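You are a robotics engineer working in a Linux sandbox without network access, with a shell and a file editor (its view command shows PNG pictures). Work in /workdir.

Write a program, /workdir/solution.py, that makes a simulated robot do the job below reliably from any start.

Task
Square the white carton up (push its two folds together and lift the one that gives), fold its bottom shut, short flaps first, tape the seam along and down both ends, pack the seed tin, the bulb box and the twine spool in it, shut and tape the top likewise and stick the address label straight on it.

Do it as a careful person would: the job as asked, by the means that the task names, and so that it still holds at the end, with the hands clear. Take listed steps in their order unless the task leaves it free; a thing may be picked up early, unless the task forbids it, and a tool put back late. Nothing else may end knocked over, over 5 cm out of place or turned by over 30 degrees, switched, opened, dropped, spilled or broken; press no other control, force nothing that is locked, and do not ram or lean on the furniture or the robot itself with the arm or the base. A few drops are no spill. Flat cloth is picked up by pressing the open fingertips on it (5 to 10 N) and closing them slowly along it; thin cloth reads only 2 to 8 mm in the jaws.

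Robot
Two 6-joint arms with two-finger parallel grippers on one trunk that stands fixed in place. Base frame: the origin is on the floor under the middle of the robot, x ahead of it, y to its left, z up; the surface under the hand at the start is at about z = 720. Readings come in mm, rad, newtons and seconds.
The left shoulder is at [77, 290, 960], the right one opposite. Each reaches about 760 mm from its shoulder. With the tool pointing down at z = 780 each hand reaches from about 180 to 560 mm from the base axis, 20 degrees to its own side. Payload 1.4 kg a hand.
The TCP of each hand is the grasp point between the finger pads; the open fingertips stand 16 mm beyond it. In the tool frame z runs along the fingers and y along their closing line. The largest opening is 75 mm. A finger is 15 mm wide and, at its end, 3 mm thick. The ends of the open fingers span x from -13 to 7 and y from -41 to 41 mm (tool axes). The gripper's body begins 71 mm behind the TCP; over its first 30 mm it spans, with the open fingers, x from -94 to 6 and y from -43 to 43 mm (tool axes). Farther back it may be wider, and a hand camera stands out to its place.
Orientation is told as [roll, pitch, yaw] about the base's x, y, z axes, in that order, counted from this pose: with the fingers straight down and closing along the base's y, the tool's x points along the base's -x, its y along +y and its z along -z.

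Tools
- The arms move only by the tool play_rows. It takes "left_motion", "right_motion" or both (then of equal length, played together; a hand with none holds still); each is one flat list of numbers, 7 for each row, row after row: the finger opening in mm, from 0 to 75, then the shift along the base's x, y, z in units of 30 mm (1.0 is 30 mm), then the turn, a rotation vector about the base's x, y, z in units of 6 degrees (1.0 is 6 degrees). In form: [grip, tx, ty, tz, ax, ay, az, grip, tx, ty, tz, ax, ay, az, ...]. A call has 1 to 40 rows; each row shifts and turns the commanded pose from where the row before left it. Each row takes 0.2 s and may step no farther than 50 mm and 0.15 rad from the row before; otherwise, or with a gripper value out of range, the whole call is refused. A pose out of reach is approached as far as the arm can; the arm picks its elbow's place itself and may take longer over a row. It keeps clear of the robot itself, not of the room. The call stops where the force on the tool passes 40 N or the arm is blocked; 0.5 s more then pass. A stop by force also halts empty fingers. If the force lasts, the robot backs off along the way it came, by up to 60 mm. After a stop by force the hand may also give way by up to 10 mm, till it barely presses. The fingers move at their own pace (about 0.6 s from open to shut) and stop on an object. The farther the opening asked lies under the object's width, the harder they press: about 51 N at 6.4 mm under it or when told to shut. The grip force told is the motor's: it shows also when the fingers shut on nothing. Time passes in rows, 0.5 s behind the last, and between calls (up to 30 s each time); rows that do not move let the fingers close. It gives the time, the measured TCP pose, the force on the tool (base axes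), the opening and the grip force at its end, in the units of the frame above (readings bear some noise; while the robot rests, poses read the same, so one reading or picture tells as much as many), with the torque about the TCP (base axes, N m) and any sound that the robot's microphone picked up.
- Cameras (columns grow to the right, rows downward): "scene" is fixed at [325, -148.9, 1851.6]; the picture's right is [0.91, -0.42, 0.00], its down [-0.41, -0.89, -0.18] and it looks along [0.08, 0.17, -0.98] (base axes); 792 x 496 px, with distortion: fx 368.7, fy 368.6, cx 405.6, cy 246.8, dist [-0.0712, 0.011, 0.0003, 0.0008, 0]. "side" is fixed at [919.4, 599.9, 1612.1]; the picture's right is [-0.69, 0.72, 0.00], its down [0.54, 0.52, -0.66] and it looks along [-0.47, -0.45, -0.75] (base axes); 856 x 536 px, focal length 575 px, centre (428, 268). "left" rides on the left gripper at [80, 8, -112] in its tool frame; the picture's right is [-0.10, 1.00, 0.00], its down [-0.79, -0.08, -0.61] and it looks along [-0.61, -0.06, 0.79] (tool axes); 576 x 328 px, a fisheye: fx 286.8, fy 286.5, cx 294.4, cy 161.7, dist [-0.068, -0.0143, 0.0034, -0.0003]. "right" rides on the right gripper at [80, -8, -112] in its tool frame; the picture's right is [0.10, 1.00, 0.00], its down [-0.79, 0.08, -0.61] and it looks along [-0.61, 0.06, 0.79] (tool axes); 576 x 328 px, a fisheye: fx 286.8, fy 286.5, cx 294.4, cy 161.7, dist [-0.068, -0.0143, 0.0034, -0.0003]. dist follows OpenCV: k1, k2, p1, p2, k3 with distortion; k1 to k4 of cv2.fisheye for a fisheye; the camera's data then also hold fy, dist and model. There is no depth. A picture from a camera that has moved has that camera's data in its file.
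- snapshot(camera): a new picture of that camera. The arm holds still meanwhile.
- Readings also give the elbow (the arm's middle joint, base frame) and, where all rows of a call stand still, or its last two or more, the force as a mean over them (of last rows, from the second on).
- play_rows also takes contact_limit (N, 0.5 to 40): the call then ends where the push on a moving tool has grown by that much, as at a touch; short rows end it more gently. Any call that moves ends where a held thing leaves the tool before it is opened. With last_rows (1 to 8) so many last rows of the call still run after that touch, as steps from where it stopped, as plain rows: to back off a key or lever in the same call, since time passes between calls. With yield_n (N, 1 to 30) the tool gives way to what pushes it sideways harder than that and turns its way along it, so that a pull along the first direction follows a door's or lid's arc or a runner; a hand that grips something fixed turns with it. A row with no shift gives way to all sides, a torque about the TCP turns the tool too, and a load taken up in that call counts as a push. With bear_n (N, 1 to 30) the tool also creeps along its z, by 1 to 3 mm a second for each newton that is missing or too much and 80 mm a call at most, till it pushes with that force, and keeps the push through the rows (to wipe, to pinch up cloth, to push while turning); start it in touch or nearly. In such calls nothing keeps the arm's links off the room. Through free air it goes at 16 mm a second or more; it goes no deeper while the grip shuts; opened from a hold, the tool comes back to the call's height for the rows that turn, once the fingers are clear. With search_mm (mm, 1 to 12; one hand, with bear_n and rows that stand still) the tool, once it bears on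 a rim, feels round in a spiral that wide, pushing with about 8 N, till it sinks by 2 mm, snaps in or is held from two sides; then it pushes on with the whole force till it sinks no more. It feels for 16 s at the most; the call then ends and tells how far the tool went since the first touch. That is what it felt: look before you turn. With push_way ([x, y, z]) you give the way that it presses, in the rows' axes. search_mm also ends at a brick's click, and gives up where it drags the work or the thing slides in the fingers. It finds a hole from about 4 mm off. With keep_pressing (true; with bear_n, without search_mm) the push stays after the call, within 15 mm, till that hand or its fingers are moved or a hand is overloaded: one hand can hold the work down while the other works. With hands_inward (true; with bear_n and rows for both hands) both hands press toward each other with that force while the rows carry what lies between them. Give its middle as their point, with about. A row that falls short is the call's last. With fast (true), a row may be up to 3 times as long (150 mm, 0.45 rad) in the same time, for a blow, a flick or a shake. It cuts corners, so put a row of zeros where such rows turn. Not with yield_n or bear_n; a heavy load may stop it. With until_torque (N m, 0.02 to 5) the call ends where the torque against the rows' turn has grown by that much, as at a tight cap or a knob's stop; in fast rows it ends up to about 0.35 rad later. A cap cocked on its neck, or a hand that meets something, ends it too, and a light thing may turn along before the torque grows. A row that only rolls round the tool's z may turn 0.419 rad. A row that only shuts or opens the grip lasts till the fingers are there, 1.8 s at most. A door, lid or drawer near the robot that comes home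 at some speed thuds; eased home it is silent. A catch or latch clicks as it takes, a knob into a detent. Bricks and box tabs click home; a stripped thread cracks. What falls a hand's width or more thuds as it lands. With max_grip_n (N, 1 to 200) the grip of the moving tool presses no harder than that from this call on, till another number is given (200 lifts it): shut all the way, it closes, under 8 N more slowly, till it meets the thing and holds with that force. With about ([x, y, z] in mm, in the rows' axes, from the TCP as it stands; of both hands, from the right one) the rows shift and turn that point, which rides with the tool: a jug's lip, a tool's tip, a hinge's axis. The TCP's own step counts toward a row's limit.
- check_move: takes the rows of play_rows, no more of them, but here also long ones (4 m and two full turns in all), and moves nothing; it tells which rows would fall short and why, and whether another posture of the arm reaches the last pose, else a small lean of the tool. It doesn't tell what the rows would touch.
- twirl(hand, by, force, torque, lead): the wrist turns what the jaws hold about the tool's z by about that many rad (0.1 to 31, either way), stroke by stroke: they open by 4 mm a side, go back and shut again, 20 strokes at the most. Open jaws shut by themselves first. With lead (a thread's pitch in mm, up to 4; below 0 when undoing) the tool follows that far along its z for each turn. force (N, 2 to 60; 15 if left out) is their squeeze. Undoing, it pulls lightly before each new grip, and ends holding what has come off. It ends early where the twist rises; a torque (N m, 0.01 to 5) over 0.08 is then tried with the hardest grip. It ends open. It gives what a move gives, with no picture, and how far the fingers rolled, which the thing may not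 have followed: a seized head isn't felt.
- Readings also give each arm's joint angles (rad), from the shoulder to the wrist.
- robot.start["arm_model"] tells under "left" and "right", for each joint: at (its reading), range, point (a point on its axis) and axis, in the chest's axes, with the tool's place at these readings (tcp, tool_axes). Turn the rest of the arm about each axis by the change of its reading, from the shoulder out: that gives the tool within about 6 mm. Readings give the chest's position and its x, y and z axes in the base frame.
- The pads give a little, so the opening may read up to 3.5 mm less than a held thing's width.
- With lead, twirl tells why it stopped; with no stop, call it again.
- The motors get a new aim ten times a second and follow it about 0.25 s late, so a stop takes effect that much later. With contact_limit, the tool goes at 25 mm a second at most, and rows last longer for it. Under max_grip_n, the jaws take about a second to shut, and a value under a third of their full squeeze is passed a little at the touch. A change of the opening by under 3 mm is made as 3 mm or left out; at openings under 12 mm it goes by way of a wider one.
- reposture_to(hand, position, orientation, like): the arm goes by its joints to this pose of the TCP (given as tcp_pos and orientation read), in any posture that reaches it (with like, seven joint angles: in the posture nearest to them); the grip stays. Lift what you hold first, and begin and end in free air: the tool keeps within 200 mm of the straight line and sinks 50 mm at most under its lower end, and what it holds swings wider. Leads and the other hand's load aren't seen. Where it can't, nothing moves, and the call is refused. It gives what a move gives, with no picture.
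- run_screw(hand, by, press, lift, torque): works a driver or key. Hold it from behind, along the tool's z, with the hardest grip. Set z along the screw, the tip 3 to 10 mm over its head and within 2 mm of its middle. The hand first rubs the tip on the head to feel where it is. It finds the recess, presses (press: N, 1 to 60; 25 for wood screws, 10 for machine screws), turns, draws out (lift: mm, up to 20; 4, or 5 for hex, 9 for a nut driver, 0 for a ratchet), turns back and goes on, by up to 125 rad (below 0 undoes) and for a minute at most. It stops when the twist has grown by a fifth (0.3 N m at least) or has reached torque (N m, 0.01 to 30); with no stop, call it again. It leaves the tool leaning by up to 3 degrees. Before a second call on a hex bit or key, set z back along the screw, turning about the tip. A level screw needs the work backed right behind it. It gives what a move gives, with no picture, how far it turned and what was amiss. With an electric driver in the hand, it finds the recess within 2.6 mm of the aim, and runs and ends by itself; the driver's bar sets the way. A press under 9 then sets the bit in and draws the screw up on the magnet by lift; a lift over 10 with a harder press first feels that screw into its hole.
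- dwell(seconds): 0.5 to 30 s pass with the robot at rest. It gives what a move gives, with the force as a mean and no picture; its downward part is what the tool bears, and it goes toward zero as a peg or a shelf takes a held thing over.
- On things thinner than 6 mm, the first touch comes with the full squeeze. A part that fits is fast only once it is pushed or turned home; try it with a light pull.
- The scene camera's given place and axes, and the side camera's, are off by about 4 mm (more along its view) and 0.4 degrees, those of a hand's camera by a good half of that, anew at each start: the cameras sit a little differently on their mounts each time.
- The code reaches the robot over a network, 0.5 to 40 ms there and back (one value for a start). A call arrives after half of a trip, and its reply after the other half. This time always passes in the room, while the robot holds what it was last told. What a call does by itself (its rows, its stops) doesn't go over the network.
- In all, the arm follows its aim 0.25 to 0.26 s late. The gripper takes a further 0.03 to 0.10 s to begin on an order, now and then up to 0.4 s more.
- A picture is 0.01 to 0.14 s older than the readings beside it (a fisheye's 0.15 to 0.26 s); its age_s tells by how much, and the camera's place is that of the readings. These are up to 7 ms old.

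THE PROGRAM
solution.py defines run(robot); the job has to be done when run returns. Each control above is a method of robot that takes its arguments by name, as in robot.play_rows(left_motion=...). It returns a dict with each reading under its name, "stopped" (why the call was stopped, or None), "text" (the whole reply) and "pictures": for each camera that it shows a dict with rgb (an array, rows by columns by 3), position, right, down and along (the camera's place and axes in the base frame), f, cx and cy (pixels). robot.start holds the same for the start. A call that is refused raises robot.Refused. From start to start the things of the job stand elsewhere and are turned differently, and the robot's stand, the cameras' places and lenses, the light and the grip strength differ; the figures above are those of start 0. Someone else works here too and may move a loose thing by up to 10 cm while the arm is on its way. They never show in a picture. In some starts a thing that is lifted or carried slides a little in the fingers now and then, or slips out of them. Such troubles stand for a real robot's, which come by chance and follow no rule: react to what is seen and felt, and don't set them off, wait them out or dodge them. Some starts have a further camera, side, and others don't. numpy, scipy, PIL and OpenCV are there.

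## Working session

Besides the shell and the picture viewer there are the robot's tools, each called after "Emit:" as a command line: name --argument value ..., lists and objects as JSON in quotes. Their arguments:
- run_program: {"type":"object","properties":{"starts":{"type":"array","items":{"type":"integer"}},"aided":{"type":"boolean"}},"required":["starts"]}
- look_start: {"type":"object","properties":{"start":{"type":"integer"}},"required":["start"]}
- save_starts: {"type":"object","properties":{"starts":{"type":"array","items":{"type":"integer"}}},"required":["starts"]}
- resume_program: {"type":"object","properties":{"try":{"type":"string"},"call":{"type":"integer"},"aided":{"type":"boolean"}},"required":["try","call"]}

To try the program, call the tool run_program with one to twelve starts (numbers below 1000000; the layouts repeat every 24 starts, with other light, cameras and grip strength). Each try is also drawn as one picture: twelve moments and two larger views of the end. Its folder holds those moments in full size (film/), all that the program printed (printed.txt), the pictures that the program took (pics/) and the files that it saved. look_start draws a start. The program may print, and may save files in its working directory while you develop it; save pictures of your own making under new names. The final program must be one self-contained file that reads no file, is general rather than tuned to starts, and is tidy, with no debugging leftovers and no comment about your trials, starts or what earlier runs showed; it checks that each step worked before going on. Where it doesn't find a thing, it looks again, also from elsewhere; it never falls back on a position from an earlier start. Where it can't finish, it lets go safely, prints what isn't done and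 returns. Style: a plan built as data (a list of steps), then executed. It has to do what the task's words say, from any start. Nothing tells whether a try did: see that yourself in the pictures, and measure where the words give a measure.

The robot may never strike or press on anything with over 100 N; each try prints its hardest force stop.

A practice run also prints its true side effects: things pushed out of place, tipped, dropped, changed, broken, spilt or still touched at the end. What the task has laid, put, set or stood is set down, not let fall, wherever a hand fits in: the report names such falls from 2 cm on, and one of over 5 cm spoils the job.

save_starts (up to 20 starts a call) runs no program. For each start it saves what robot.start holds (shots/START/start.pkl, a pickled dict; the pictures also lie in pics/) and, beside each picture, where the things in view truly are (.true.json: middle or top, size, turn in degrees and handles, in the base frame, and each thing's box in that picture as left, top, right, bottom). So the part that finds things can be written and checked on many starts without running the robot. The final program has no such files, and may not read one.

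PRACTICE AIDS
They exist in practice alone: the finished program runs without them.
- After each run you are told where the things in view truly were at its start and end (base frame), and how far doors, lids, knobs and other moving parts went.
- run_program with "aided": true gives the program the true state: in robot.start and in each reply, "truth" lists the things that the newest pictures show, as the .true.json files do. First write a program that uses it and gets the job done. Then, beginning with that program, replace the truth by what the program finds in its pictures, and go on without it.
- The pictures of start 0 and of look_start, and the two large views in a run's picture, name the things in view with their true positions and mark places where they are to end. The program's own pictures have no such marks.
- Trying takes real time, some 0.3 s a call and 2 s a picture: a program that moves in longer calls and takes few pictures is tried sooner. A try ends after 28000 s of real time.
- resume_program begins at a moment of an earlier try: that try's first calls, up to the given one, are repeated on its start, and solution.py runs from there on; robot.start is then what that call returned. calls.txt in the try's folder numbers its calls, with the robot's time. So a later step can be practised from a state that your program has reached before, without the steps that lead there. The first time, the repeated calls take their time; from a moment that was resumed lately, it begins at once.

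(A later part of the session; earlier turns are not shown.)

```bash
cd /workdir && cat dev/src/55_steps.py | head -430
```

```text
# ---------------------------------------------------------------- the steps

# Where the carton stands for folding and taping, for turning over and for packing: there both arms reach best.
FOLDING, FLIPPING, PACKING = on_table(485, 20, 44), on_table(465, 0, 90), on_table(440, -25, 40)
ELBOW_ROOM = block(np.eye(4), (300, 660), (-235, 250), (TABLE, TABLE + 60))
FLOOR = 6 - HEIGHT / 2


def pinch(carton, index, angle, along, heading, lean, up=40.0, out=0.0):
    """The fingers astride a flap."""
    return carton.flap(index, angle) @ tool((0, along, up), heading, lean) @ shift(z=-out)


def short_pinch(carton, arm, lean, out=0.0):
    """The fingers astride the short flap on the arm's own side; drawn back, they point away from the shoulder."""
    hand = pinch(carton, 1 - arm.side, 0, 8 * arm.side, -90 * arm.side, lean, 50, out)
    tilt = out / 2.4 * hand[:2, 1] @ unit(arm.base[:2] - hand[:2, 3])
    return hand @ shift(z=FINGERTIP) @ rx(tilt) @ shift(z=-FINGERTIP)


def flap_push(carton, index, angle, up, along):
    """A point on a creased flap's outer face, and the push that holds the flap at that angle."""
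    flap = carton.flap(index, angle)
    moment = (250, 320)[index % 2] * np.clip((angle - carton.flaps[index]) / 29, 0, 1)
    return carry(flap, [3, along, up]), -flap[:3, 0] * moment / up


def pin(flat, y, z):
    return flat @ tool((-65, y, z), 80, 35, -80)


def hook(flat, angle):
    """The open hand over the carton, with one finger slanting in under the fold that is lifted to an angle."""
    fold = (28 + 150 * cos(angle), -26, 150 * sin(angle) - angle / 10)
    return flat @ tool(fold, 180, np.interp(angle, [0, 7, 18, 90, 140], [17, 32, 42, 46, 60]), -90) @ shift(y=35)


def spindle(carton, arm, up, roll, apart=0.0):
    """The shut fingertips on the end wall on the arm's own side, with the carton raised and rolled between them."""
    pivot = shift(z=up) @ carton.wall(1 - arm.side) @ shift(1.5 + apart, -4 * arm.side, -25)
    askew = bearing(pivot[:, 0]) - bearing(carton.pose[:2, 3] - (60, 0)) - 90 * arm.side
    return pivot @ rz(-askew / 2) @ rx(-45 * arm.side) @ tool((0, 0, 0), 180, 71 - apart / 2, arm.side * (165 - roll))


def holding(carton, turn=48, tilt=75):
    """The shut fingertips on the top, well beside the seam."""
    return carton.seam @ tool((-55, -60, 1), turn, tilt)


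def top_grasp(name, turn, tilt, lean=0.0, along=0.0):
    """The hand across the top of a thing, in the thing's frame."""
    return rz(turn) @ shift(along, 0, SIZES[name][2] - 17) @ rx(lean) @ tool((0, 0, 0), 0, tilt)


def gun_grasp(along, tilt, turn):
    """The hand across the gun's handle, from the gun's place on the table."""
    return GUN_REST @ shift(along, HANDLE) @ rz(turn) @ ry(180 - tilt)


CARRYING, TAPING = gun_grasp(-206, 15, 0), gun_grasp(-186, -5, 180)
# The hand is nearly as long as the carton; its tilt and the place of its grip bring a box to the far end.
BOX_GRIPS = [(turn, tilt, 0, along) for tilt, along in ((8, -26), (12, -18), (4, -34)) for turn in (0, 180)]
SPOOL_GRIPS = [(turn, -16) for turn in range(0, 360, 15)]
HOLDS = ((48, 75), (48, 65), (40, 70), (48, 55), (32, 70), (40, 55), (24, 65))
DOWN = (0, -5.5)    # the roller's push that makes the tape stick
ROLLING = ((50, 0), (55, 30), (50, 60), (40, 90), (28, 135), (10, 184), (-27, 184))


def stuffing(name):
    """Balls that fill a thing's lower half."""
    if name == GUN:
        return moved(GUN_REST, GUN_SHAPE)
    x, y = np.array(SIZES[name][:2]) / (2.6 if name == SPOOL else 2) - 8
    return np.c_[cuboid((-x, x), (-y, y), [10]), np.full(9, 10)]


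class Job(Bench):
    """The steps of the job. Each looks first, may be begun anew, and raises Failed unless it has worked."""

    def __init__(self, robot):
        super().__init__(robot)
        self.homes = {}     # where each thing was first taken from
        self.gun_park = self.flat_goal = self.folding = self.flipping = self.packing = None
        self.weight = 1.7   # the carton's, in N
        self.hub = None     # how the gun's hub showed when the fingers shut on it
        self.rise = 0.0     # how much higher than reckoned the gun's roller meets the carton

    def recover(self):
        """Back out of any touch, put back what is still held, and draw the arms in."""
        for arm in self.arms:
            if arm.taken is None or arm.width < 10:
                arm.unload()
            if not arm.parked:
                here = arm.pose
                with suppress(Failed):
                    self.move({arm: Order(here, None if arm.taken or arm.width < 0.5 else min(75, arm.width + 20)), "rows": 3})
                    self.move({arm: shift(z=70) @ here if arm.taken else shift(z=15) @ here @ shift(z=-55)}, speed=60)
        for arm in self.arms:
            if arm.taken:
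                self.set_down(arm, *arm.taken)
        self.park()

    # ---- loose things

    def close_on(self, arm, name, grasp, width, force):
        """Come down on a thing from just above it and grip it."""
        pose = self.things[name] @ grasp
        self.move({arm: pose @ shift(z=-58), "speed": 100}, {arm: pose @ shift(z=-30)}, speed=50)
        self.settle(arm, within=2)
        self.move({arm: pose}, speed=30)
        if arm.lag @ pose[:3, 2] > 9:
            raise Failed(f"a finger came down on the {name}")
        self.shut(force, arm)
        if abs(arm.width + 1 - width) > 5:
            raise Failed(f"the {name} is not in the fingers")

    def lift(self, arm, name, grasp):
        pose = self.things.pop(name)
        self.homes.setdefault(name, pose)
        arm.taken = name, pose, grasp
        arm.held = moved(inverse(grasp), stuffing(name))
        arm.load = WEIGHTS[name], carry(inverse(grasp), (-125, 42, 29) if name == GUN else (0, 0, 18))
        ways = [[shift(*aside, up) @ pose @ grasp for up in (25, 65)]
                for aside in ((0, 0), (-22, 0), (0, 22 * arm.side))]
        way = max(ways, key=lambda way: min(12, arm.ease(way, arm.width, self.around())))
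        self.move(*({arm: hand} for hand in way), speed=70)

    def pick(self, arm, name, grips):
        """Take a small thing, after a close look at it; tell by which of the grips."""
        for _ in range(4):
            pose = self.things[name]
            grip = arm.choose(grips, lambda g: [shift(z=z) @ pose @ top_grasp(name, *g) for z in (0, 65)], 75,
                              self.obstacles(name), 7)
            grasp = top_grasp(name, *grip)
            self.go({arm: Order(pose @ grasp @ shift(22, 0, -105), 75)})
            seen = find_thing(self.glance(arm)[0], name)
            if seen is None:
                self.park(arm)
                self.see(name)
                continue
            turn = wrap(difference(pose, seen)[5], 180) * (name != SPOOL)
            self.things[name] = on_table(*seen[:2, 3], bearing(pose[:, 0]) + turn)
            if norm((seen - pose)[:2, 3]) < 18 and abs(turn) < 8:
                self.close_on(arm, name, grasp, SIZES[name][1], 12)
                self.lift(arm, name, grasp)
                return grip
        raise Failed(f"the {name} could not be taken")

    def set_down(self, arm, name, pose, grasp):
        hand = pose @ grasp
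        self.go({arm: shift(z=65) @ hand}, 150)
        self.move({arm: shift(z=14) @ hand}, speed=80)
        arm.unload()
        self.move({arm: shift(z=-2) @ hand}, speed=25)
        if norm(arm.lag) > 15:      # it rests on something: stop pressing before letting go
            hand = arm.pose
            self.move({arm: hand})
        self.move({arm: Order(grip=min(75, arm.width + 28)), "rows": 4}, {arm: shift(z=65) @ hand})
        self.things[name] = pose

    def shift_thing(self, arm, name, keep_free):
        """Move a small thing to a free place within easy reach."""
        old = self.things[name]
        grips = [grip[::-1] for grip in product((0, 8, -8, 18, -18), (0, 15, 30, 45), range(0, 360, 45 if name == SPOOL else 180))]
        grasp = top_grasp(name, *self.pick(arm, name, grips))
        places = [on_table(x, arm.side * y, yaw) for x in range(400, 500, 20) for y in range(280, 541, 20)
                  for yaw in (90, -90, 45, -135, 135, -45, 0, 180)]
        places.sort(key=lambda place: norm((place - old)[:2, 3]))
        place = arm.choose(places, lambda p: [p @ grasp], 75, self.around() + keep_free, 22)
        self.set_down(arm, name, place, grasp)
        self.park(arm)
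        self.see(name)

    def make_room(self, name):
        """Move a thing that lies in the way of the work, or too far off to be taken with the hand upright."""
        pose = self.see(name)
        ease = max(self.right.ease([shift(z=z) @ pose @ top_grasp(name, *grip) for z in (0, 65)], 75,
                                   self.around(name, TIN)) for grip in BOX_GRIPS)
        if gap(moved(pose, stuffing(name)), [ELBOW_ROOM]) < 0 or ease < 6:
            feeder = block(self.things[FEEDER], (-130, 90), (-95, 95), (0, 75))
            self.shift_thing(self.right, name, [ELBOW_ROOM, self.flat_block(self.flat), feeder])

    @staticmethod
    def flat_block(flat, swing=0):
        return block(flat, (-182 - swing, 182), (-128, 128), (0, 60))

    # ---- the tape gun

    def grip_gun(self, grasp):
        self.go({self.left: Order(self.see(GUN) @ grasp @ shift(z=-85), 60)})
        self.close_on(self.left, GUN, grasp, 22, 200)

    def see_hub(self):
        return hub_outline(self.glance(self.left)[0], self.left.pose @ inverse(TAPING))

    def check_gun(self):
        if np.median(abs(self.see_hub() - self.hub)) > 1.3:
            raise Failed("the tape gun has slid in the fingers")

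    def clear_of_feeder(self, place, height, hands):
        """The place, swung round the robot until the carton and the right hand have room beside the feeder."""
        feeder = self.around(GUN, SPOOL, TIN, BULBS)

        def room(pose):
            corners = np.c_[carry(pose, cuboid((-LENGTH / 2, LENGTH / 2), (-WIDTH / 2, WIDTH / 2), [70])), np.full(9, 20)]
            return min(12, gap(corners, feeder), self.right.ease(hands(Carton(pose @ shift(z=height))), 0, feeder))
        return max((shift(60) @ rz(angle) @ shift(-60) @ place for angle in range(0, 19, 2)), key=room)

    def choose_places(self):
        """Where to work on the carton, and where to lay the gun so that the hand can take it either way round."""
        right = self.right
        self.flat_goal = right.choose([on_table(530, y, -90 - (y - 20) / 4) for y in range(40, 111, 10)],
                                      lambda flat: [hook(flat @ shift(22, 10), angle) for angle in (0, 7, 139)], 70,
                                      self.around(GUN, SPOOL))
        self.folding = self.clear_of_feeder(FOLDING, HEIGHT / 2, lambda carton: [holding(carton)])
        self.packing = self.clear_of_feeder(PACKING, HEIGHT / 2, lambda carton: [short_pinch(carton, right, 20)])
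        self.flipping = self.clear_of_feeder(FLIPPING, HEIGHT / 2 + FLAP,
                                             lambda carton: [spindle(carton, right, *stage) for stage in ROLLING])
        keep_free = [self.flat_block(self.flat), self.flat_block(self.flat_goal, 55),
                     block(self.flipping, (0, 255), (-100, 80), (0, 60))]
        places = [on_table(x, y, yaw) @ shift(195, -HANDLE) for y in range(420, 581, 20)
                  for x in range(380, 541, 20) for yaw in (-60, -45, -75, -30)]
        picture = self.scene()
        places = [p for p in places if carry(p, [-125, 42, 0])[1] < 540
                  and self.left.ease([p @ shift(z=z) @ g for z in (0, 65) for g in (CARRYING, TAPING)], 60, FIXED) > 8]
        places.sort(key=lambda p: not picture.shows(carry(p, outline(GUN))))
        for without in ((GUN,), (GUN, SPOOL)):
            rooms = [gap(moved(p, stuffing(GUN)), keep_free + self.around(*without)) for p in places]
            self.gun_park = places[np.argmax(np.minimum(rooms, 45))]
            if max(rooms) > 25:
                break
        if SPOOL in without:
            self.shift_thing(self.left, SPOOL, keep_free + [block(self.gun_park, (-310, 20), (-25, 120), (0, 60))])

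    def park_gun(self):
        self.grip_gun(CARRYING)
        self.lift(self.left, GUN, CARRYING)
        self.set_down(self.left, GUN, self.gun_park, CARRYING)
        self.park()

    def return_gun(self):
        self.grip_gun(CARRYING)
        self.lift(self.left, GUN, CARRYING)
        blocks = self.around() + (self.carton.panels() if self.carton else [])
        home = self.left.choose([shift(y=y) @ self.homes[GUN] for y in (0, 15, 30)],
                                lambda p: [p @ CARRYING], 50, blocks, 10)
        self.set_down(self.left, GUN, home, CARRYING)
        self.park()
        if not close(self.homes[GUN] @ shift(-141, 50), self.see(GUN) @ shift(-141, 50), 42, 20):
            raise Failed("the tape gun is not back in its place")

    # ---- opening the carton

    def slide(self, start, end, spots, height, inward, tilt, force):
        """Slide what lies at one pose to another, with the shut fingertips pressed on two spots of it."""
        def hands(part, up=0.0, press=0.0, drag=0.0):
            here, ahead = between(start, end, part), between(start, end, part + 0.01)
            return {arm: Order(tool(carry(here, spot) + (height + up) * Z, -arm.side * inward, tilt), 0,
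                               press * (drag * unit(carry(ahead, spot) - carry(here, spot)) - Z))
                    for arm, spot in zip(self.arms, spots)}
        self.go(hands(0, 70))
        self.move(hands(0, 15), {**hands(0, -2), "speed": 25}, {**hands(0, 0, force), "rows": 3})
        beyond = 1 + 6 / norm(carry(end, spots) - carry(start, spots), axis=1).max()
        self.move(*(hands(part, 0, force, 0.35) for part in np.linspace(0.01, beyond, 5)), speed=40)
        self.move(hands(1), hands(1, 60))
        self.park()

    def place_flat(self):
        rim = np.c_[FLAT_POINTS[~FLAT_LINES], np.zeros((~FLAT_LINES).sum())]
        for stroke in range(7):
            flat = self.see_flat()
            if close(flat, self.flat_goal, 12 + 2 * stroke, 4 + stroke / 2):
                return flat
            turn = np.clip(difference(flat, self.flat_goal)[5], -55, 55)

            def room(*poses):
                return min(gap(moved(between(a, b, part), rim), self.around())
                           for a, b in zip(poses, poses[1:]) for part in np.linspace(0.1, 1, 10))
            yaw, goal = bearing(flat[:, 0]), self.flat_goal[:2, 3]
            ends = [on_table(x, y, yaw + part * turn) for part in (1, 0.3) for x, y in
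                    [goal, *product((500, 470, 440), goal[1] + np.array([0, 30, -30, 60]))]]
            end = max(ends, key=lambda pose: min(12, room(flat, pose, self.flat_goal)))
            spots = [carry(rz(-yaw - difference(flat, end)[5] / 2), [0, 95 * arm.side, 0]) for arm in self.arms]
            self.slide(flat, end, spots, 8, 28, 25, 4 + stroke / 2)
        raise Failed("the flat carton would not slide to its place")

    def pin_down(self, flat):
        """Slip the left fingertips onto the narrow rim by which the lower layer sticks out, and press it down."""
        left = self.left
        table = self.touch(left, pin(flat, -140, 0), 10)
        self.move({left: pin(flat, -140, 0)})
        hover = table + 8
        for _ in range(5):
            self.move({left: pin(flat, -160, hover + 6)}, {left: pin(flat, -154, hover)}, {left: pin(flat, -131, hover)}, speed=30)
            self.settle(left)
            self.move({left: pin(flat, -118, hover)}, speed=12)
            too_low = left.tip[2] < TABLE + table + 4.3
            self.move({left: Order(pin(flat, -117, table + 3), push=-10 * Z), "rows": 4})
            if not too_low and -0.7 < left.tip[2] - TABLE - table < 5.5:
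                return
            hover += 1 if left.tip[2] < TABLE + table + 5.5 else -1
            self.move({left: pin(flat, -121, hover + 8)}, speed=30)
        raise Failed("the fingers missed the rim of the lower layer")

    def square_up(self):
        """Hold the lower layer down, push the fold that gives toward the other and lift it to well past square."""
        left, right = self.arms
        flat, start = self.see_lying()
        if start > 68:
            return
        if not start and not close(flat, self.flat_goal, 30, 9):
            flat = self.place_flat()
        inward = -flat[:3, 0]
        right.point = np.array([0, -35, FINGERTIP])

        def behind(back, up):
            return shift(*-back * inward + up * Z) @ hook(flat, start)

        def lifted(angle, force):
            return {right: Order(hook(flat, angle), push=force * inward), "speed": np.clip(angle, 25, 70)}
        self.go({left: Order(pin(flat, -145, 60), 0), right: Order(behind(14, 80), 70)})
        self.pin_down(flat)
        self.move({right: behind(14, 8)}, {right: Order(behind(12, 1), push=-2 * Z), "rows": 4}, speed=70)
        self.move({left: Order(pin(flat, -117, 4), push=-17 * Z - 2 * inward),
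                   right: Order(behind(-2, 1), push=6 * inward - Z), "rows": 6})
        self.move(*(lifted(angle, force) for angle, force in zip((7, 18, 32, 50, 72, 95, 117, 139), (6, 6, 4, 3, 2, 2, 2, 2))
                    if angle > start))
        self.move(*(lifted(angle, 0) for angle in (123, 107, 91, 75)))
        self.move({right: shift(z=70) @ hook(flat, 72)}, {left: pin(flat, -135, 15), "speed": 60}, {left: pin(flat, -160, 70)})
        right.unload()
        self.carton = lying_carton(flat, 79)
        self.park()
        if self.see_lying()[1] < 68:
            raise Failed("the carton did not open")

    def grip_short_flaps(self, carton, leans):
        self.go({arm: Order(short_pinch(carton, arm, leans[arm], 48), 40) for arm in self.arms})
        self.move({arm: short_pinch(carton, arm, leans[arm]) for arm in self.arms}, speed=60)
        self.shut(25, *self.arms)
        self.check_flaps(*self.arms)
        for arm in self.arms:
            arm.load = (self.weight / 2, Z * 100)

    @staticmethod
    def check_flaps(*arms):
        if any(not 0.8 < arm.width < 9 for arm in arms):
            raise Failed("a flap is not in the fingers")

    def bring(self, poses, leans, speed=55.0):
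        self.move(*({arm: short_pinch(Carton(pose), arm, leans[arm]) for arm in self.arms} for pose in poses), speed=speed)
        self.carton = self.carton._replace(pose=poses[-1])

    def release_short_flaps(self, pose, leans):
        for arm in self.arms:
            arm.unload()
        self.bring([pose], leans, 30)
        self.move({**{arm: Order(grip=50) for arm in self.arms}, "rows": 3},
                  {arm: short_pinch(Carton(pose), arm, leans[arm], 48) for arm in self.arms})
        self.park()

    def stand_up(self):
        """Tip the lying carton onto its top flaps, by its short bottom flaps."""
        lying = self.see_carton()
        if lying.pose[2, 2] > 0.5:
            return
        foot = lying.wall(LEFT)[:3, 3]
        start, end = on_table(*foot[:2], bearing(lying.pose[:, 0])), on_table(465, 10, 90)

        def tipped(angle, up=6):
            return between(start, end, angle / 90) @ shift(z=76 * cos(angle) + 127 * sin(angle) + up) @ rx(angle - 90)
        leans = dict.fromkeys(self.arms, -30)
        self.grip_short_flaps(lying, leans)
        self.outcomes = [lying, Carton(tipped(90, -1), 87)]
        self.bring([tipped(angle) for angle in (0, 15, 30, 48)] + [tipped(48, 0)], leans)
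        for arm in self.arms:
            leans[arm] = 20
            self.move({arm: Order(grip=25), "rows": 3}, {arm: short_pinch(Carton(tipped(48, 0)), arm, 20)}, speed=100)
            self.shut(25, arm)
        self.bring([tipped(angle) for angle in (60, 75, 90)], leans)
        self.release_short_flaps(tipped(90, -1), leans)
        if self.see_carton().pose[2, 2] < 0.5:
            raise Failed("the carton fell back on its side")

    def turn(self, place):
        """Take the standing carton to a place by its short flaps."""
        for _ in range(5):
            carton = self.see_carton()
            goal = shift(z=carton.pose[2, 3] - TABLE) @ place
            if close(carton.pose, goal, 16, 4):
                return
            for part in (1, 0.6, 0.35):
                way = [shift(z=6) @ between(carton.pose, goal, part * step) for step in np.linspace(0, 1, 6)]

                def path(arm, lean):
                    return [short_pinch(Carton(pose), arm, lean, out) for pose in way for out in (0, 48)]
                leans = {arm: arm.choose((20, 32, 8, 44, -5, 55, -18, -30), lambda lean: path(arm, lean), 40, FIXED + self.around())
                         for arm in self.arms}
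                if min(arm.ease(path(arm, leans[arm]), 40, FIXED) for arm in self.arms) > 5:
                    break
            self.grip_short_flaps(carton, leans)
            self.outcomes = [carton, carton._replace(pose=shift(z=-6) @ way[-1])]
            self.bring(way, leans)
            self.release_short_flaps(shift(z=-6) @ way[-1], leans)
        raise Failed("the carton would not come to its place")

    # ---- folding

    def roll_flap(self, arm, index, grips, peak, rest, out, midway=()):
        """Crease a flap by turning it between the finger pads, which loads the carton with no push."""
        carton, start = self.carton, self.carton.flaps[index]

        def hand(grip, angle, out=0.0):
            return pinch(carton, index, angle, *grip, out)
        grip = arm.choose(grips, lambda g: [hand(g, start, out), hand(g, start), hand(g, peak / 2), hand(g, peak),
                                            hand(g, rest, out)], 24, FIXED + self.around(), 9)
        self.go({arm: Order(hand(grip, start, out), 40)})
        self.move({arm: hand(grip, start)}, speed=60)
        self.shut(40, arm)
        self.check_flaps(arm)
        legs = [{arm: Order(hand(grip, angle), push=-2 * Z), "speed": 65} for angle in np.linspace(start, peak, 7)[1:]]
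        self.move(*legs[:4])
        if norm(arm.lag) > 17:
            self.move(*legs[2::-1], {arm: hand(grip, start)}, {arm: Order(grip=40), "rows": 3}, {arm: hand(grip, start, out)})
            raise Failed("a flap jams")
        self.move(*midway, *legs[4:])
        self.move({arm: hand(grip, (peak + rest) / 2)}, {arm: hand(grip, rest)}, {arm: Order(grip=22), "rows": 3},
                  {arm: hand(grip, rest, out)}, speed=85)
        self.carton = carton.folded({index: rest})

    def crease_short_flaps(self):
```

```bash
cd /workdir && sed -n 430,800p dev/src/55_steps.py
```

```text
    def crease_short_flaps(self):
        self.turn(self.folding)
        for index, along, heading, leans in ((FAR, -10, -90, (35, 45, 25)), (NEAR, 0, 90, (25, 35, 15))):
            if self.carton.flaps[index] < 12:
                self.roll_flap(self.left, index, [(along, heading, lean, 40) for lean in leans], 47, 22, 55)
        self.park()
        if min(self.see_carton().flaps[:4:2]) < 10:
            raise Failed("a short flap took no crease")

    def press_flaps(self, fingers, peak, rest):
        """Press creased flaps far down, so that they spring back less; the hands' pushes on the carton cancel.

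        For each arm, fingers has its flap, the place along it, the hand's heading and roll, and its least tilt.
        Without a flap of its own, the left hand braces the left wall.
        """
        carton, flaps = self.see_carton(), {arm: finger[0] for arm, finger in fingers.items()}
        start, extra = min(carton.flaps[index] for index in flaps.values()), dict.fromkeys(fingers, 0.0)
        if start > rest - 8:
            return

        def hands(angle, up=0.0, share=1.0):
            orders = {}
            for arm, (index, along, turn, roll, least) in fingers.items():
                point, push = flap_push(carton, index, angle, np.interp(angle, (55, 85), (60, 51)), along)
                hand = tool(point + up * Z, bearing(carton.pose[:, 0]) + turn, np.clip(105 - angle, least, 53), roll)
                orders[arm] = Order(hand, 0, share * (push + extra[arm] * unit(push)))
            brace = carton.wall(LEFT) @ tool((3 + up / 1.5, -5, 38 + up), 180, 60)
            return {self.left: Order(brace, 0, orders[self.right].push * [-1, -1, 0]), **orders}
        self.go(hands(start - 14, 45))
        self.move(hands(start - 14), {**hands(start + 2), "speed": 40})
        for angle in np.arange(peak, start + 6, -12)[::-1]:
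            for _ in range(3):
                self.move(hands(angle), speed=40)
                behind = {arm: -arm.lag @ carton.flap(index, angle)[:3, 0] for arm, index in flaps.items()}
                extra = {arm: np.clip(extra[arm] + 0.12 * behind[arm], -2.5, 3) for arm in flaps}
                if max(behind.values()) < 6:
                    break
        self.move(*(hands(angle, share=0) for angle in (rest + 25, rest + 5, rest - 15)), hands(rest - 15, 50, 0))
        self.carton = carton.folded(dict.fromkeys(flaps.values(), rest))
        self.park()
        if min(np.take(self.see_carton().flaps, list(flaps.values()))) < rest - 12:
            raise Failed("the flaps spring up too far")

    def press_short_flaps(self):
        self.press_flaps({self.left: (FAR, 0, 250, 15, 30), self.right: (NEAR, 0, 0, 0, 28)}, 108, 55)

    def tuck_short_flaps(self):
        """Hold both short flaps down with the open left hand, and lay the right long flap over them."""
        left, right = self.arms
        carton = self.see_carton()
        heading, (far_rest, _, near_rest) = bearing(carton.pose[:, 0]), carton.flaps[:3]
        if min(far_rest, near_rest) > 68 and carton.flaps[RIGHT] > 17:
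            return

        def near(angle, up=0.0):
            point, push = flap_push(carton, NEAR, angle, 45, -5)
            return Order(tool(point + up * Z, heading + 5, 55), 0, 0.8 * push)

        def far(angle, reach=56, up=0.0):
            point, push = flap_push(carton, FAR, angle, reach, 5)
            return Order(tool(point + up * Z, heading - 90, 32) @ shift(y=-39), 75, 0.8 * push)
        left.point = np.array([0, 39, FINGERTIP])
        self.go({left: far(far_rest - 10, up=35), right: near(near_rest - 10, 35)})
        self.move({right: near(near_rest - 10)}, {right: near(72)}, {right: near(87)}, speed=50)
        self.move({left: far(far_rest - 8)}, {left: far(68, 61)}, {left: far(79, 66)}, speed=40)
        self.settle(left, within=3)
        self.move({left: far(93, 67)}, speed=25)
        left.unload()
        self.move({right: near(70).to}, {right: shift(*-110 * carton.pose[:3, 0]) @ near(70, 30).to})
        self.glimpse({FAR: 86, NEAR: 86})
        if min(self.carton.flaps[:4:2]) < 70 or abs((inverse(carton.pose) @ self.carton.pose)[0, 3]) > 14:
            raise Failed("a short flap slipped past the fingers")
        self.carton = carton.folded({FAR: 88, NEAR: 88})
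        self.roll_flap(right, RIGHT, [(-76, 90, lean, 42) for lean in (70, 64, 58)], 66, 31, 70,
                       [{left: shift(z=up) @ left.goal @ shift(z=-60)} for up in (0, 50)])
        self.park()
        flaps = self.see_carton().flaps
        if min(flaps[FAR], flaps[NEAR]) < 65 or flaps[RIGHT] < 18:
            raise Failed("the short flaps did not stay down")

    def fold_long_flaps(self):
        """Press the right long flap down, crease the left one, and press both flat, so that they stay as a low roof."""
        finger = {self.right: (RIGHT, 5, 0, 0, 53)}
        if self.carton.flaps[LEFT] < 22:
            self.press_flaps(finger, 93, 46)
            self.roll_flap(self.right, LEFT, [(72, -90, lean, 48) for lean in (70, 62, 54, 46)], 70, 36, 90)
            self.park()
            if self.see_carton().flaps[LEFT] < 22:
                raise Failed("the left long flap took no crease")
        self.press_flaps({self.left: (LEFT, -20, -90, 0, 50), **finger}, 93, 46)

    # ---- taping

    def roller(self, along, up, pitch, push=(0, 0), speed=40.0):
        """A leg that takes the gun's roller to a place in the plane of the seam, its handle ahead and raised."""
        seam = self.carton.seam
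        gun = seam @ shift(along, 3, up + self.rise - 11) @ ry(-pitch) @ rz(180) @ rx(90) @ inverse(GUN_REST)
        return {self.left: Order(gun @ TAPING, push=push[0] * seam[:3, 0] + push[1] * Z), "rows": 2, "speed": speed}

    def roll_on(self, *legs):
        """Play legs that end with the roller on the carton's top, and note its height there."""
        self.move(*legs)
        self.rise = np.clip(self.rise - self.left.lag[2], -6, 14)

    def run_out(self):
        """Roll the tape on to the far end and down it, and cut it off. The roller goes round the edge out of touch."""
        at, back, self.heard = self.roller, (-5, 0), ""
        self.roll_on(at(57, 12, 45, DOWN), at(102, 12, 25, DOWN))
        if "rip" not in self.heard:
            raise Failed("no tape comes off the gun")
        for up in (-8, -15):
            self.move(at(102, 15, 25), at(123, 15, 20))
            self.move(at(123, up, 20))
            self.move(at(117, up, 20, back, 20))
            if self.left.lag[2] > -11:
                break
        else:
            raise Failed("the roller does not get round the edge")
        self.move(at(117, -55, 20, back))
        self.move(*(at(117, -52, pitch, (-4, 0)) for pitch in (35, 48, 60)))
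        self.move(at(157, -45, 60), at(157, 80, 55, speed=100))

    def first_strip(self):
        """Squeeze the roof flat between the right hand's fingers, and tape its far half down."""
        seam, at = self.carton.seam, self.roller

        def astride(angle, force, up=0.0):
            hand = seam @ tool((-80, 0, 60 * cos(angle) + 2 + up), 0, 55)
            return {self.right: Order(hand, min(75, 154 - 120 * sin(angle)), -force * Z)}
        self.go(astride(30, 0, 50))
        self.move(astride(30, 0, 15))
        self.move(*map(astride, range(40, 91, 10), (1, 3, 6, 9, 12, 15)), speed=30)
        if self.right.tip[2] > seam[2, 3] + 12:
            raise Failed("the long flaps do not shut")
        self.glimpse(dict.fromkeys(range(4), SHUT))
        self.go({self.left: at(17, 60, 45)[self.left]}, 150)
        self.move(at(17, 22, 45))
        self.check_gun()
        self.roll_on(at(17, 12, 45, DOWN, 15))
        self.run_out()
        self.move({self.right: shift(z=45) @ self.right.goal})

    def whole_strip(self):
        """Hold the carton down beside the seam, and tape from the near end over the seam to the far end."""
        at, on = self.roller, (5, 0)
        track = block(self.carton.seam, (-190, 190), (-35, 35), (-70, 250))
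        hold = self.right.choose([holding(self.carton, *way) for way in HOLDS], lambda pose: [pose, shift(z=50) @ pose], 0,
                                 [track, *self.around()], 4)
        self.go({self.right: Order(shift(z=35) @ hold, 0)})
        self.touch(self.right, hold, 19)
        self.glimpse({})
        self.go({self.left: at(-137, 70, 70)[self.left]}, 150)
        self.check_gun()
        self.move(at(-132, -45, 75, speed=100), at(-117, -45, 75, on, 15), at(-117, -6, 75, on))
        self.move(at(-117, min(self.left.lag[2], 14) - 4, 75, on))
        self.move(at(-121, 0, 75), at(-121, 18, 70))
        self.move(at(-88, 18, 50))
        self.roll_on(at(-88, 12, 50, DOWN, 15))
        self.move(at(-47, 12, 45, DOWN))
        self.run_out()
        self.move({self.right: shift(z=50) @ hold})

    def seam_taped(self, start):
        picture = self.glimpse({})
        return taped(picture, self.carton.seam, range(start, 98, 3)) > 0.95

    def ends_taped(self):
        """Look at both end walls with the hand cameras."""
        walls = dict(zip(self.arms, map(self.carton.wall, (FAR, NEAR))))
        views = {arm: [arm.view(carry(wall, [0, 0, 25]), bearing(-wall[:, 0]) + arm.side * aside, tilt, 0, distance)
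                       for aside in (30, 45, 58, 70) for tilt in (25, 35, 15) for distance in (260, 310)]
                 for arm, wall in walls.items()}
        self.go({arm: Order(arm.choose(views[arm], lambda view: [view], 75, self.obstacles(), 20), 75) for arm in self.arms})
        shares = [taped(picture, wall @ ry(90), range(-40, -16, 2))
                  for picture, wall in zip(self.glance(*self.arms), walls.values())]
        self.park()
        return min(shares) > 0.9

    def tape(self):
        if self.carton.flaps[LEFT] == SHUT and not self.seam_taped(45):
            self.carton = self.carton.folded({LEFT: 46, RIGHT: 46})
        self.grip_gun(TAPING)
        self.hub = self.see_hub()
        if abs(np.median(self.hub) - 38) > 9:
            raise Failed("the fingers are not in their place on the tape gun")
        self.lift(self.left, GUN, TAPING)
        self.check_gun()
        self.left.point = (inverse(TAPING) @ GUN_REST)[:3, 3]
        if self.see_carton().flaps[LEFT] != SHUT:
            self.first_strip()
        self.whole_strip()
        self.left.point = Z * FINGERTIP
        self.set_down(self.left, GUN, self.gun_park, TAPING)
        self.park()
        if not (self.seam_taped(-96) and self.ends_taped()):
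            raise Failed("the tape has gaps")

    # ---- turning over and packing

    def line_up(self):
        """Slide the carton round on its top flaps until its ends face the two arms."""
        for _ in range(4):
            seam = self.see_carton().seam
            goal = shift(z=seam[2, 3] - TABLE) @ self.flipping
            if close(seam, goal, 20, 6):
                return self.carton
            self.slide(seam, goal, [(85, 40, 0), (-85, -40, 0)], 1, 40, 32, 4)
            self.carton = self.carton._replace(pose=shift(z=-HEIGHT / 2) @ goal)
        raise Failed("the carton would not slide round")

    def turn_over(self):
        """Lift the carton between two fingertips on its ends, and roll it upright with them."""
        if self.see_carton().flaps[LEFT] != SHUT:
            return
        carton = self.line_up()

        def hands(up, roll, force=0.0, apart=0.0):
            return {arm: Order(spindle(carton, arm, up, roll, apart), 0, -force * carton.wall(1 - arm.side)[:3, 0])
                    for arm in self.arms}
        self.go(hands(60, 0, apart=55))
        self.move(hands(0, 0, apart=20), {**hands(0, 0), "speed": 30}, {**hands(0, 0, 7), "rows": 4})
        for arm in self.arms:
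            arm.load = (self.weight / 2, arm.point)
        self.move(*(hands(up, roll, 7) for up, roll in ROLLING[:-1]), {**hands(*ROLLING[-1], 7), "speed": 40}, speed=65)
        for arm in self.arms:
            arm.unload()
        self.move({**hands(-27, 184), "rows": 3}, hands(10, 175, apart=45))
        self.carton = Carton(shift(z=2 - FLAP) @ carton.pose, 90, (0,) * 4 + (90,) * 4)
        self.park()
        if taped(self.scene(), carton.seam, range(-60, 60, 3)) > 0.5:
            self.carton = carton
            raise Failed("the carton did not turn")
        self.see_carton()

    def inside(self, name):
        """Whether a thing shows on the floor of the open carton."""
        picture = self.glimpse({})
        points = grid(self.carton.pose @ shift(z=FLOOR + SIZES[name][2]), range(-100, 101, 4), range(-70, 71, 4)).reshape(-1, 3)
        points = points[in_sight(points, picture.pose[:3, 3], self.carton.panels())]
        mask = ndimage.binary_opening(TINTS[name](*balanced(picture)), np.ones((3, 3)))
        return 16 * read_at(mask, picture.project(points), 0).sum() > 650

    def lower_into(self, arm, grasp, along, across, lean):
        """Take a thing in through the middle of the opening and set it down at one side, with the hand leaning."""
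        def hand(up, share=1.0, swing=0.0):
            place = shift(along * (0.6 + 0.4 * share), across * share, FLOOR + up + 28 * abs(sin(lean)))
            pose = self.carton.pose @ place @ rx(lean * share) @ grasp
            return {arm: nudged(pose, np.r_[0, 0, 0, swing * unit(np.cross(pose[:3, 3] - arm.base, Z))])}
        way = [hand(205, 0, 20), hand(110, 0.5, 7), hand(55)]
        self.go(way[0], 170)
        self.move(*way[1:], hand(12), speed=60)
        if arm.lag[2] < -15:
            self.move(*way[::-1], speed=60)
            raise Failed("the hand is stuck in the carton")
        arm.unload()
        self.move(hand(-2), speed=25)
        self.move({arm: Order(grip=arm.width + 13), "rows": 4})
        self.move(*way[::-1], speed=90)
        self.park(arm)

    def pack(self, name, along, across, lean):
        """Pack a box lengthwise with the right hand, or the spool with the left."""
        self.turn(self.packing)
        if not self.inside(name):
            self.see(name)
            arm, grips = (self.left, SPOOL_GRIPS) if name == SPOOL else (self.right, BOX_GRIPS)
            grip = self.pick(arm, name, grips)
            self.lower_into(arm, top_grasp(name, 0, *grip[1:]), along, across, lean)
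            if not self.inside(name):
                raise Failed(f"the {name} does not show in the carton")
        self.weight += WEIGHTS[name]

    # ---- the label

    def stick_label(self):
        """Peel the label off by its free end, lay it on the top, and dab it down with the other hand."""
        left, right = self.arms
        goal = self.see_carton().seam @ shift(0, -32, 1.5)
        label = self.see(LABEL) @ shift(z=SIZES[LABEL][2])
        pattern = face_view(self.scene(), label, 104, 66)

        def hand(frame, grip, up=0.0):
            pitch, heading, roll = grip
            return frame @ shift(-46, 0, up) @ ry(pitch) @ tool((0, 0, 0), heading, 90, roll)

        def dab(along, up, force=0.0):
            return {left: Order(goal @ tool((along, 10, up), -105, 28), 0, -force * Z), "speed": 20 if force else 100}
        grip = right.choose(product((20, 28, 36, 44), (0, 20, -20, 40, -40), (-90, 90)),
                            lambda g: [hand(label @ shift(-35), g), hand(label, g), hand(label, g, 90),
                                       hand(goal, g, 70), hand(goal @ shift(-40), g, 14)],
                            24, self.obstacles(LABEL, FEEDER), 10)
        self.go({right: Order(hand(label @ shift(-45), grip, 50), 24)})
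        self.move({right: hand(label @ shift(-35), grip)})
        self.settle(right, within=2)
        self.move({right: hand(label, grip)}, speed=30)
        self.shut(20, right)
        self.move({right: hand(label, grip, 50), "speed": 30}, {right: hand(label, grip, 110)}, speed=60)
        del self.things[LABEL]
        self.go({right: hand(goal @ shift(10), grip, 100)}, 120)
        if find_print(self.scene(), label, pattern) is not None:
            raise Failed("the label stayed on the feeder")
        self.move({right: hand(goal @ shift(11), grip, 55)}, speed=60)
        self.move({right: hand(goal @ shift(4), grip, 25)}, {right: hand(goal, grip, 4)}, speed=30)
        self.go({left: dab(38, 60)[left]})
        self.move(dab(38, 15), dab(38, 0, 4))
        self.move(dab(38, 20), dab(-3, 15), dab(-3, 0, 7))
        self.move({right: Order(hand(goal, grip, 7), 8), "rows": 3}, {right: hand(goal @ shift(-40), grip, 7)}, speed=20)
        self.move({right: hand(goal @ shift(-60), grip, 50)})
        self.park(right)
        self.move(dab(-3, 20), dab(-40, 15), dab(-40, 0, 5))
        self.move(dab(-40, 60))
        self.park()
        turn = find_print(self.scene(), self.see_carton().seam, pattern)
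        if turn is None or abs(turn) > 8:
            raise Failed("the label does not lie straight on the carton")


def closing(end):
    return [(f"crease the short {end} flaps", Job.crease_short_flaps),
            (f"fold the short {end} flaps", Job.press_short_flaps),
            (f"tuck the short {end} flaps in", Job.tuck_short_flaps),
            (f"fold the long {end} flaps", Job.fold_long_flaps),
            (f"tape the {end}", Job.tape)]


PLAN = [
    ("calibrate the arms", Job.calibrate_arms),
    ("find the things", Job.survey),
    ("make room beside the bulb box", Job.make_room, BULBS),
    ("make room beside the seed tin", Job.make_room, TIN),
    ("choose the working places", Job.choose_places),
    ("lay the tape gun ready", Job.park_gun),
    ("slide the flat carton to its place", Job.place_flat),
    ("square the carton up", Job.square_up),
    ("stand it bottom up", Job.stand_up),
    *closing("bottom"),
    ("line the carton up", Job.line_up),
    ("turn it over", Job.turn_over),
    ("pack the seed tin", Job.pack, TIN, 44, 41, 16),
    ("pack the bulb box", Job.pack, BULBS, 44, -41, -16),
    ("pack the twine spool", Job.pack, SPOOL, -46, -21, -11),
    *closing("top"),
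    ("put the tape gun back", Job.return_gun),
    ("stick the label on", Job.stick_label),
]


def attempt(job, what, step, *arguments, tries=4):
    """Do a step; after a failure, let go and begin it anew."""
    for left in reversed(range(tries)):
        try:
            return step(job, *arguments)
        except (Failed, job.robot.Refused) as trouble:
            print(f"Trying to {what}: {trouble}.")
            with suppress(Failed, job.robot.Refused):
                job.recover()
            if not left:
                raise Failed(trouble) from None


def run(robot):
    job = Job(robot)
    for index, step in enumerate(PLAN):
        try:
            attempt(job, *step)
        except Failed:
            print("Not done:", "; ".join(what for what, *_ in PLAN[index:]))
            return
    print("The carton is packed, taped and labelled.")
```

```bash
cd /workdir && cat dev/src/50_job.py dev/src/35_things.py; cat dev/lg dev/tr; cat dev/ed.py
```

```text
# ---------------------------------------------------------------- knowing the table

# Views of the flat carton for calibration: inward heading, tilt, roll, the camera's distance.
VIEWS = ((95, 40, -5, 400), (65, 30, 35, 350), (5, 55, 125, 390), (-20, 55, 175, 300),
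         (-20, 30, 15, 360), (65, 10, -65, 370), (90, 50, -165, 400), (60, 55, -120, 380))
FIXED = [block(np.eye(4), (230, 2000), (-1500, 1500), (0, TABLE)), block(np.eye(4), (-200, 153), (-360, 360), (0, 960))]
UNSURVEYED = block(np.eye(4), (230, 2000), (-1500, 1500), (TABLE, TABLE + 65))


class Bench(Rig):
    """The rig, and what is known about the things on the table."""

    def __init__(self, robot):
        super().__init__(robot)
        self.flat = self.carton = None
        self.outcomes = []      # the ways in which the carton may have come to lie since it was last seen
        self.things, self.board = {}, []

    def around(self, *without):
        """The board and the things on the table as blocks."""
        parts = [part for name, pose in self.things.items() if name not in without for part in solids(name, pose)]
        return self.board + (parts if self.things else [UNSURVEYED])

    def obstacles(self, *without):
        """All that an arm can run into, without the named things and the numbered panels of the carton."""
        panels = self.carton.panels() if self.carton else []
        return FIXED + self.around(*without) + [panel for i, panel in enumerate(panels) if i not in without]

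    def go(self, orders, speed=240.0):
        self.travel({arm: to if isinstance(to, Order) else Order(to) for arm, to in orders.items()}, self.obstacles(), speed)

    def park(self, *arms):
        away = [arm for arm in arms or self.arms if not arm.parked]
        if away:
            self.go({arm: PARKED for arm in away})
        for arm in away:
            self.anchor(arm, PARKED)

    def overviews(self):
        """Pictures from above: as things are, then with the arms out of the way on this side or that."""
        yield self.scene()
        for swing in (0, -0.5, 0.5):
            self.go({arm: PARKED + [swing, 0, 0, 0, 0, 0] for arm in self.arms})
            yield self.scene()

    def close_views(self):
        """Pictures of the table from the hands."""
        for x, y in ((420, 480), (600, 450), (420, 250), (620, 220)):
            views = {}
            for arm in self.arms:
                target = np.array([x, arm.side * y, TABLE])
                poses = [arm.view(target, bearing(target - arm.base), tilt, 0, distance)
                         for distance in (380, 450) for tilt in (5, 20)]
                views[arm] = Order(arm.choose(poses, lambda pose: [pose], 75, self.obstacles()), 75)
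            self.go(views)
            yield from self.glance(*self.arms)

    def search(self, what, finder, more=()):
        for picture in chain(self.overviews(), more):
            found = finder(picture)
            if found is not None:
                return found
        raise Failed(f"the {what} is not to be seen")

    def see_flat(self):
        self.flat = self.search("flat carton", find_flat)
        return self.flat

    def see_lying(self):
        """The pose that the lying carton would have if flat, and how far it is open."""
        self.flat, self.carton = self.search("carton", lambda picture: find_lying(picture, self.flat, self.shapes()))
        return self.flat, self.carton.corner if self.carton else 0

    def see_carton(self):
        guesses = self.outcomes or [self.carton]
        self.carton = self.search("carton", lambda picture: find_carton(picture, guesses, self.shapes()))
        self.outcomes = []
        return self.carton

    def glimpse(self, flaps):
        """Look at the carton, whose flaps should be at these angles now, past the arms; give the picture."""
        guess, picture = self.carton.folded(flaps), self.scene()
        self.carton = find_carton(picture, [guess], self.shapes()) or guess
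        return picture

    def see(self, name):
        pose = self.things[name] = self.search(name, lambda picture: find_thing(picture, name), self.close_views())
        if name == LABEL:   # its free end is toward the robot
            self.things[LABEL] = pose @ rz(0 if pose[:2, 0] @ pose[:2, 3] > 0 else 180)
            self.things[FEEDER] = self.things[LABEL] @ shift(26)
        return self.things[name]

    def shapes(self):
        return np.vstack([arm.shape(arm.joints, arm.grip) for arm in self.arms])

    def calibrate_arms(self):
        """Find each arm's errors from its camera's views of the flat carton."""
        for arm in self.arms:
            self.anchor(arm, PARKED)
        self.board = find_board(self.scene(), self.see_flat())
        for arm in self.arms:
            flat, views, stuck = self.see_flat(), [], np.zeros(6)
            for heading, tilt, roll, distance in VIEWS:
                poses = [arm.view(flat[:3, 3] + (x, 0, 10), -arm.side * heading, tilt, -arm.side * roll, distance)
                         for x in (0, 40, -30, 80)]
                poses = [pose for pose in poses if arm.ease([pose], 75, self.obstacles()) > 10]
                if poses:
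                    self.go({arm: Order(poses[0], 75)})
                    views.append((*self.glance(arm), arm.bent))
                    stuck += np.clip(arm.aim - arm.joints, -0.01, 0.01) * arm.way
            arm.friction = arm.friction + stuck / (len(views) + 4)
            self.park(arm)
            if not calibrate(arm, views, flat):
                raise Failed(f"the {arm.name} arm could not be calibrated")

    def survey(self):
        for name in (LABEL, TIN, BULBS, SPOOL, GUN):
            self.see(name)
# ---------------------------------------------------------------- the loose things
# A thing's frame lies on the table under its middle, x along its length.

TIN, BULBS, SPOOL, FEEDER, LABEL, GUN = "seed tin", "bulb box", "twine spool", "feeder", "label", "tape gun"
SIZES = {TIN: (95, 56, 28), BULBS: (105, 55, 40), SPOOL: (52, 52, 40), FEEDER: (118, 120, 75), LABEL: (114, 76, 75)}
WEIGHTS = {TIN: 1.1, BULBS: 1.5, SPOOL: 0.5, GUN: 4.0}
GUN_REST = shift(z=29)
COMPASS = np.array([(cos(a), sin(a)) for a in range(0, 360, 10)])
WORKTOP = grid(shift(z=TABLE), np.arange(230, 900, 10.0), np.arange(-740, 740, 10.0))

# Tests on red, green and blue, taken relative to the table's.
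TINTS = {
    TIN: lambda r, g, b: (g > 1.14 * r) & (g > 1.14 * b) & (g > 0.2),
    BULBS: lambda r, g, b: (b > 1.25 * g) & (r > 1.08 * g) & (b > r) & (b > 0.2),
    SPOOL: lambda r, g, b: (r > 1.33 * b) & (g > 0.74 * r) & (g > 1.15 * b) & (r > 0.3),
    LABEL: lambda r, g, b: (b > 1.3) & (b > 0.8 * r),
    GUN: lambda r, g, b: (r > 2.1 * g) & (b > 0.62 * g) & (r > 0.3),
}


def cuboid(xs, ys, zs):
    return np.array([(x, y, z) for x in np.linspace(*xs, 3) for y in np.linspace(*ys, 3) for z in zs])


def ring(x, y, z, radius):
    return np.c_[radius * COMPASS + (x, y), np.full(len(COMPASS), z)]


def outline(name):
    """Points that span the coloured part of a thing."""
    if name == GUN:
        return np.vstack([ring(*HUB[:2], 55, 37), cuboid((-294, -171), (HANDLE - 10.5, HANDLE + 10.5), (13, 45))])
    length, width, height = SIZES[name]
    if name == SPOOL:
        return np.vstack([ring(0, 0, z, width / 2) for z in (0, height)])
    return cuboid((-length / 2, length / 2), (-width / 2, width / 2), (height * (name == LABEL), height))


def solids(name, pose):
    """A thing on the table as blocks."""
    if name == GUN:
        return [block(pose, (-296, -160), (HANDLE - 12, HANDLE + 12), (0, 46)), block(pose, (-70, 13), (-13, 45), (0, 58)),
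                *(block(pose @ shift(*HUB) @ rz(a), (-55, 55), (-23, 23), (0, 58)) for a in (0, 45, 90, 135))]
    length, width, height = SIZES[name]
    return [block(pose, (-length / 2, length / 2), (-width / 2, width / 2), ((height - 1) * (name == LABEL), height))]


def balanced(picture):
    """The picture's red, green and blue relative to the table's."""
    colours = picture.colours(WORKTOP[20:-20, 15:-15]).reshape(-1, 3)
    return np.moveaxis(picture.rgb / np.median(colours[colours.min(1) > 25], 0), 2, 0)


def patches(picture, name, neck):
    """The sizeable patches of a thing's colour over the table, parted where they are narrower than a neck.

    Each comes as its pixels, about where it is, and a pixel's size there.
    """
    table = WORKTOP.reshape(-1, 3) + 25 * Z
    seen = picture.project(table)
    scales = norm(table - picture.pose[:3, 3], axis=1) / picture.focal[0]
    mask = TINTS[name](*balanced(picture))
    mask = ndimage.binary_propagation(ndimage.binary_erosion(mask), np.ones((3, 3)), mask)
    depth = ndimage.distance_transform_edt(ndimage.binary_fill_holes(mask) if name == LABEL else mask, scales.min())
    reach, nearest = ndimage.distance_transform_edt(depth <= neck / 2, scales.min(), return_indices=True)
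    labels = ndimage.label(reach <= (25 + neck / 2 if name == GUN else scales.min()))[0][tuple(nearest)]
    labels *= mask & (reach <= 0.8 * neck)
    for label in np.flatnonzero(np.bincount(labels[labels > 0]) > 40):
        pixels = np.argwhere(labels == label)[:, ::-1]
        distances = norm(seen - pixels.mean(0), axis=1)
        scale = scales[distances.argmin()]
        if distances.min() * scale < 13 and scale < 1.6 * scales.min() and 900 < len(pixels) * scale ** 2 < 24000:
            yield pixels, table[distances.argmin()], scale


def fit_thing(picture, name, pixels, place, scale):
    """How badly a thing's outline matches the hull of a patch at best, and its pose then."""
    points, hull = outline(name), (pixels @ COMPASS.T).max(0)

    def pose(x):
        return on_table(*x[:3]) @ shift(*-points.mean(0)[:2])

    def misfit(x):
        return np.r_[((picture.project(carry(pose(x), points)) @ COMPASS.T).max(0) - hull) * scale + x[3], x[3]]
    fit = min((least_squares(misfit, [*place[:2], yaw, 0], loss="soft_l1", f_scale=2, max_nfev=25)
               for yaw in range(0, 360 if name == GUN else 180, 60)), key=lambda fit: norm(fit.fun))
    return np.sqrt(np.mean(fit.fun ** 2)), pose(fit.x)


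def find_thing(picture, name):
    """A thing's pose from its coloured patch, or None."""
    for neck in (0, 14, 28):
        fits = [fit_thing(picture, name, *patch) for patch in patches(picture, name, neck)]
        error, pose = min(fits, key=lambda fit: fit[0], default=(np.inf, None))
        if error < (2.0 if name == LABEL else 3.5):
            return pose
    return None


def hub_outline(picture, gun):
    """At what radius the dark ring round the gun's hub shows, in the directions toward the handle."""
    radii = np.arange(22, 52, 0.25)
    spokes = [ring(*HUB[:2], 55, radius)[12:25] for radius in radii]
    return radii[picture.colours(carry(gun, spokes)).sum(2).argmin(0)]


def face_view(picture, face, length, width):
    """A piece of a flat face, in grey and as if seen from straight above."""
    return np.float32(picture.colours(grid(face, np.arange(-length, length, 4) / 2, np.arange(-width, width, 4) / 2)).mean(2))


def find_print(picture, face, pattern):
    """By how much a pattern is turned on a face, or None if it does not show there."""
    match, turn = max((cv2.matchTemplate(face_view(picture, face @ rz(turn), 220, 180), pattern, cv2.TM_CCOEFF_NORMED).max(), turn)
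                      for turn in range(-45, 46))
    return turn if match > 0.6 else None


def find_board(picture, flat):
    """The instruction board that leans behind the work, as blocks."""
    points = grid(shift(z=TABLE), np.arange(620, 1000, 4.0), np.arange(-500, 500, 4.0))
    inside = (abs(carry(inverse(flat), points))[..., :2] < [192, 139]).all(-1)
    bright = (read_at(balanced(picture).min(0), picture.project(points)) > 1.25) & ~inside
    labels, count = ndimage.label(ndimage.binary_opening(ndimage.binary_fill_holes(bright), iterations=2))
    if not count:
        return []
    board = labels == np.bincount(labels[labels > 0]).argmax()
    x, y = points[board.any(1), board.argmax(1)[board.any(1)], :2].T
    line = least_squares(lambda k: np.polyval(k, y) - x, [0, np.median(x)], loss="cauchy", f_scale=4)
    y = y[abs(line.fun) < 60]
    foot = on_table(line.x[1], 0, -np.degrees(np.arctan(line.x[0])))
    return [block(foot @ ry(25), (0, 150), (y.min(), y.max()), (0, 300))]
#!/bin/bash
# lg run from_step [to_step]
sed -n "/== step $2 /,/== step ${3:-99} /p" /workdir/runs/$1/log.txt | sed 's/\] carton/]/; s/inside//; s/ [0-9]*s\]/]/; s/; the commanded pose is now the measured one//; s/== step \([0-9]*\).*/== \1/' | /workdir/dev/sq | awk -F'|' '{k=$2} k!=p||k==""{print} k!=""{p=k}'
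#!/bin/bash
# tr run a b
awk -v a=$2 -v b=$3 '/^[0-9]/{n=$1} n>=a&&n<=b' /workdir/runs/$1/trace.txt | sed 's/^\([0-9]*\) [0-9]*s /\1 /' | /workdir/dev/sq
def sub(f,a,b):
    f=f if '/' in f else __import__('glob').glob(f'/workdir/dev/src/{f}*')[0]
    s=open(f).read(); assert s.count(a)==1,(f,a[:60],s.count(a)); open(f,'w').write(s.replace(a,b))
def between(f,a,b,new):
    f=f if '/' in f else __import__('glob').glob(f'/workdir/dev/src/{f}*')[0]
    s=open(f).read(); assert s.count(a)==1,(f,a[:60],s.count(a)); i=s.index(a); k=s.index(b,i+1) if b else len(s); open(f,'w').write(s[:i]+new+s[k:])
```

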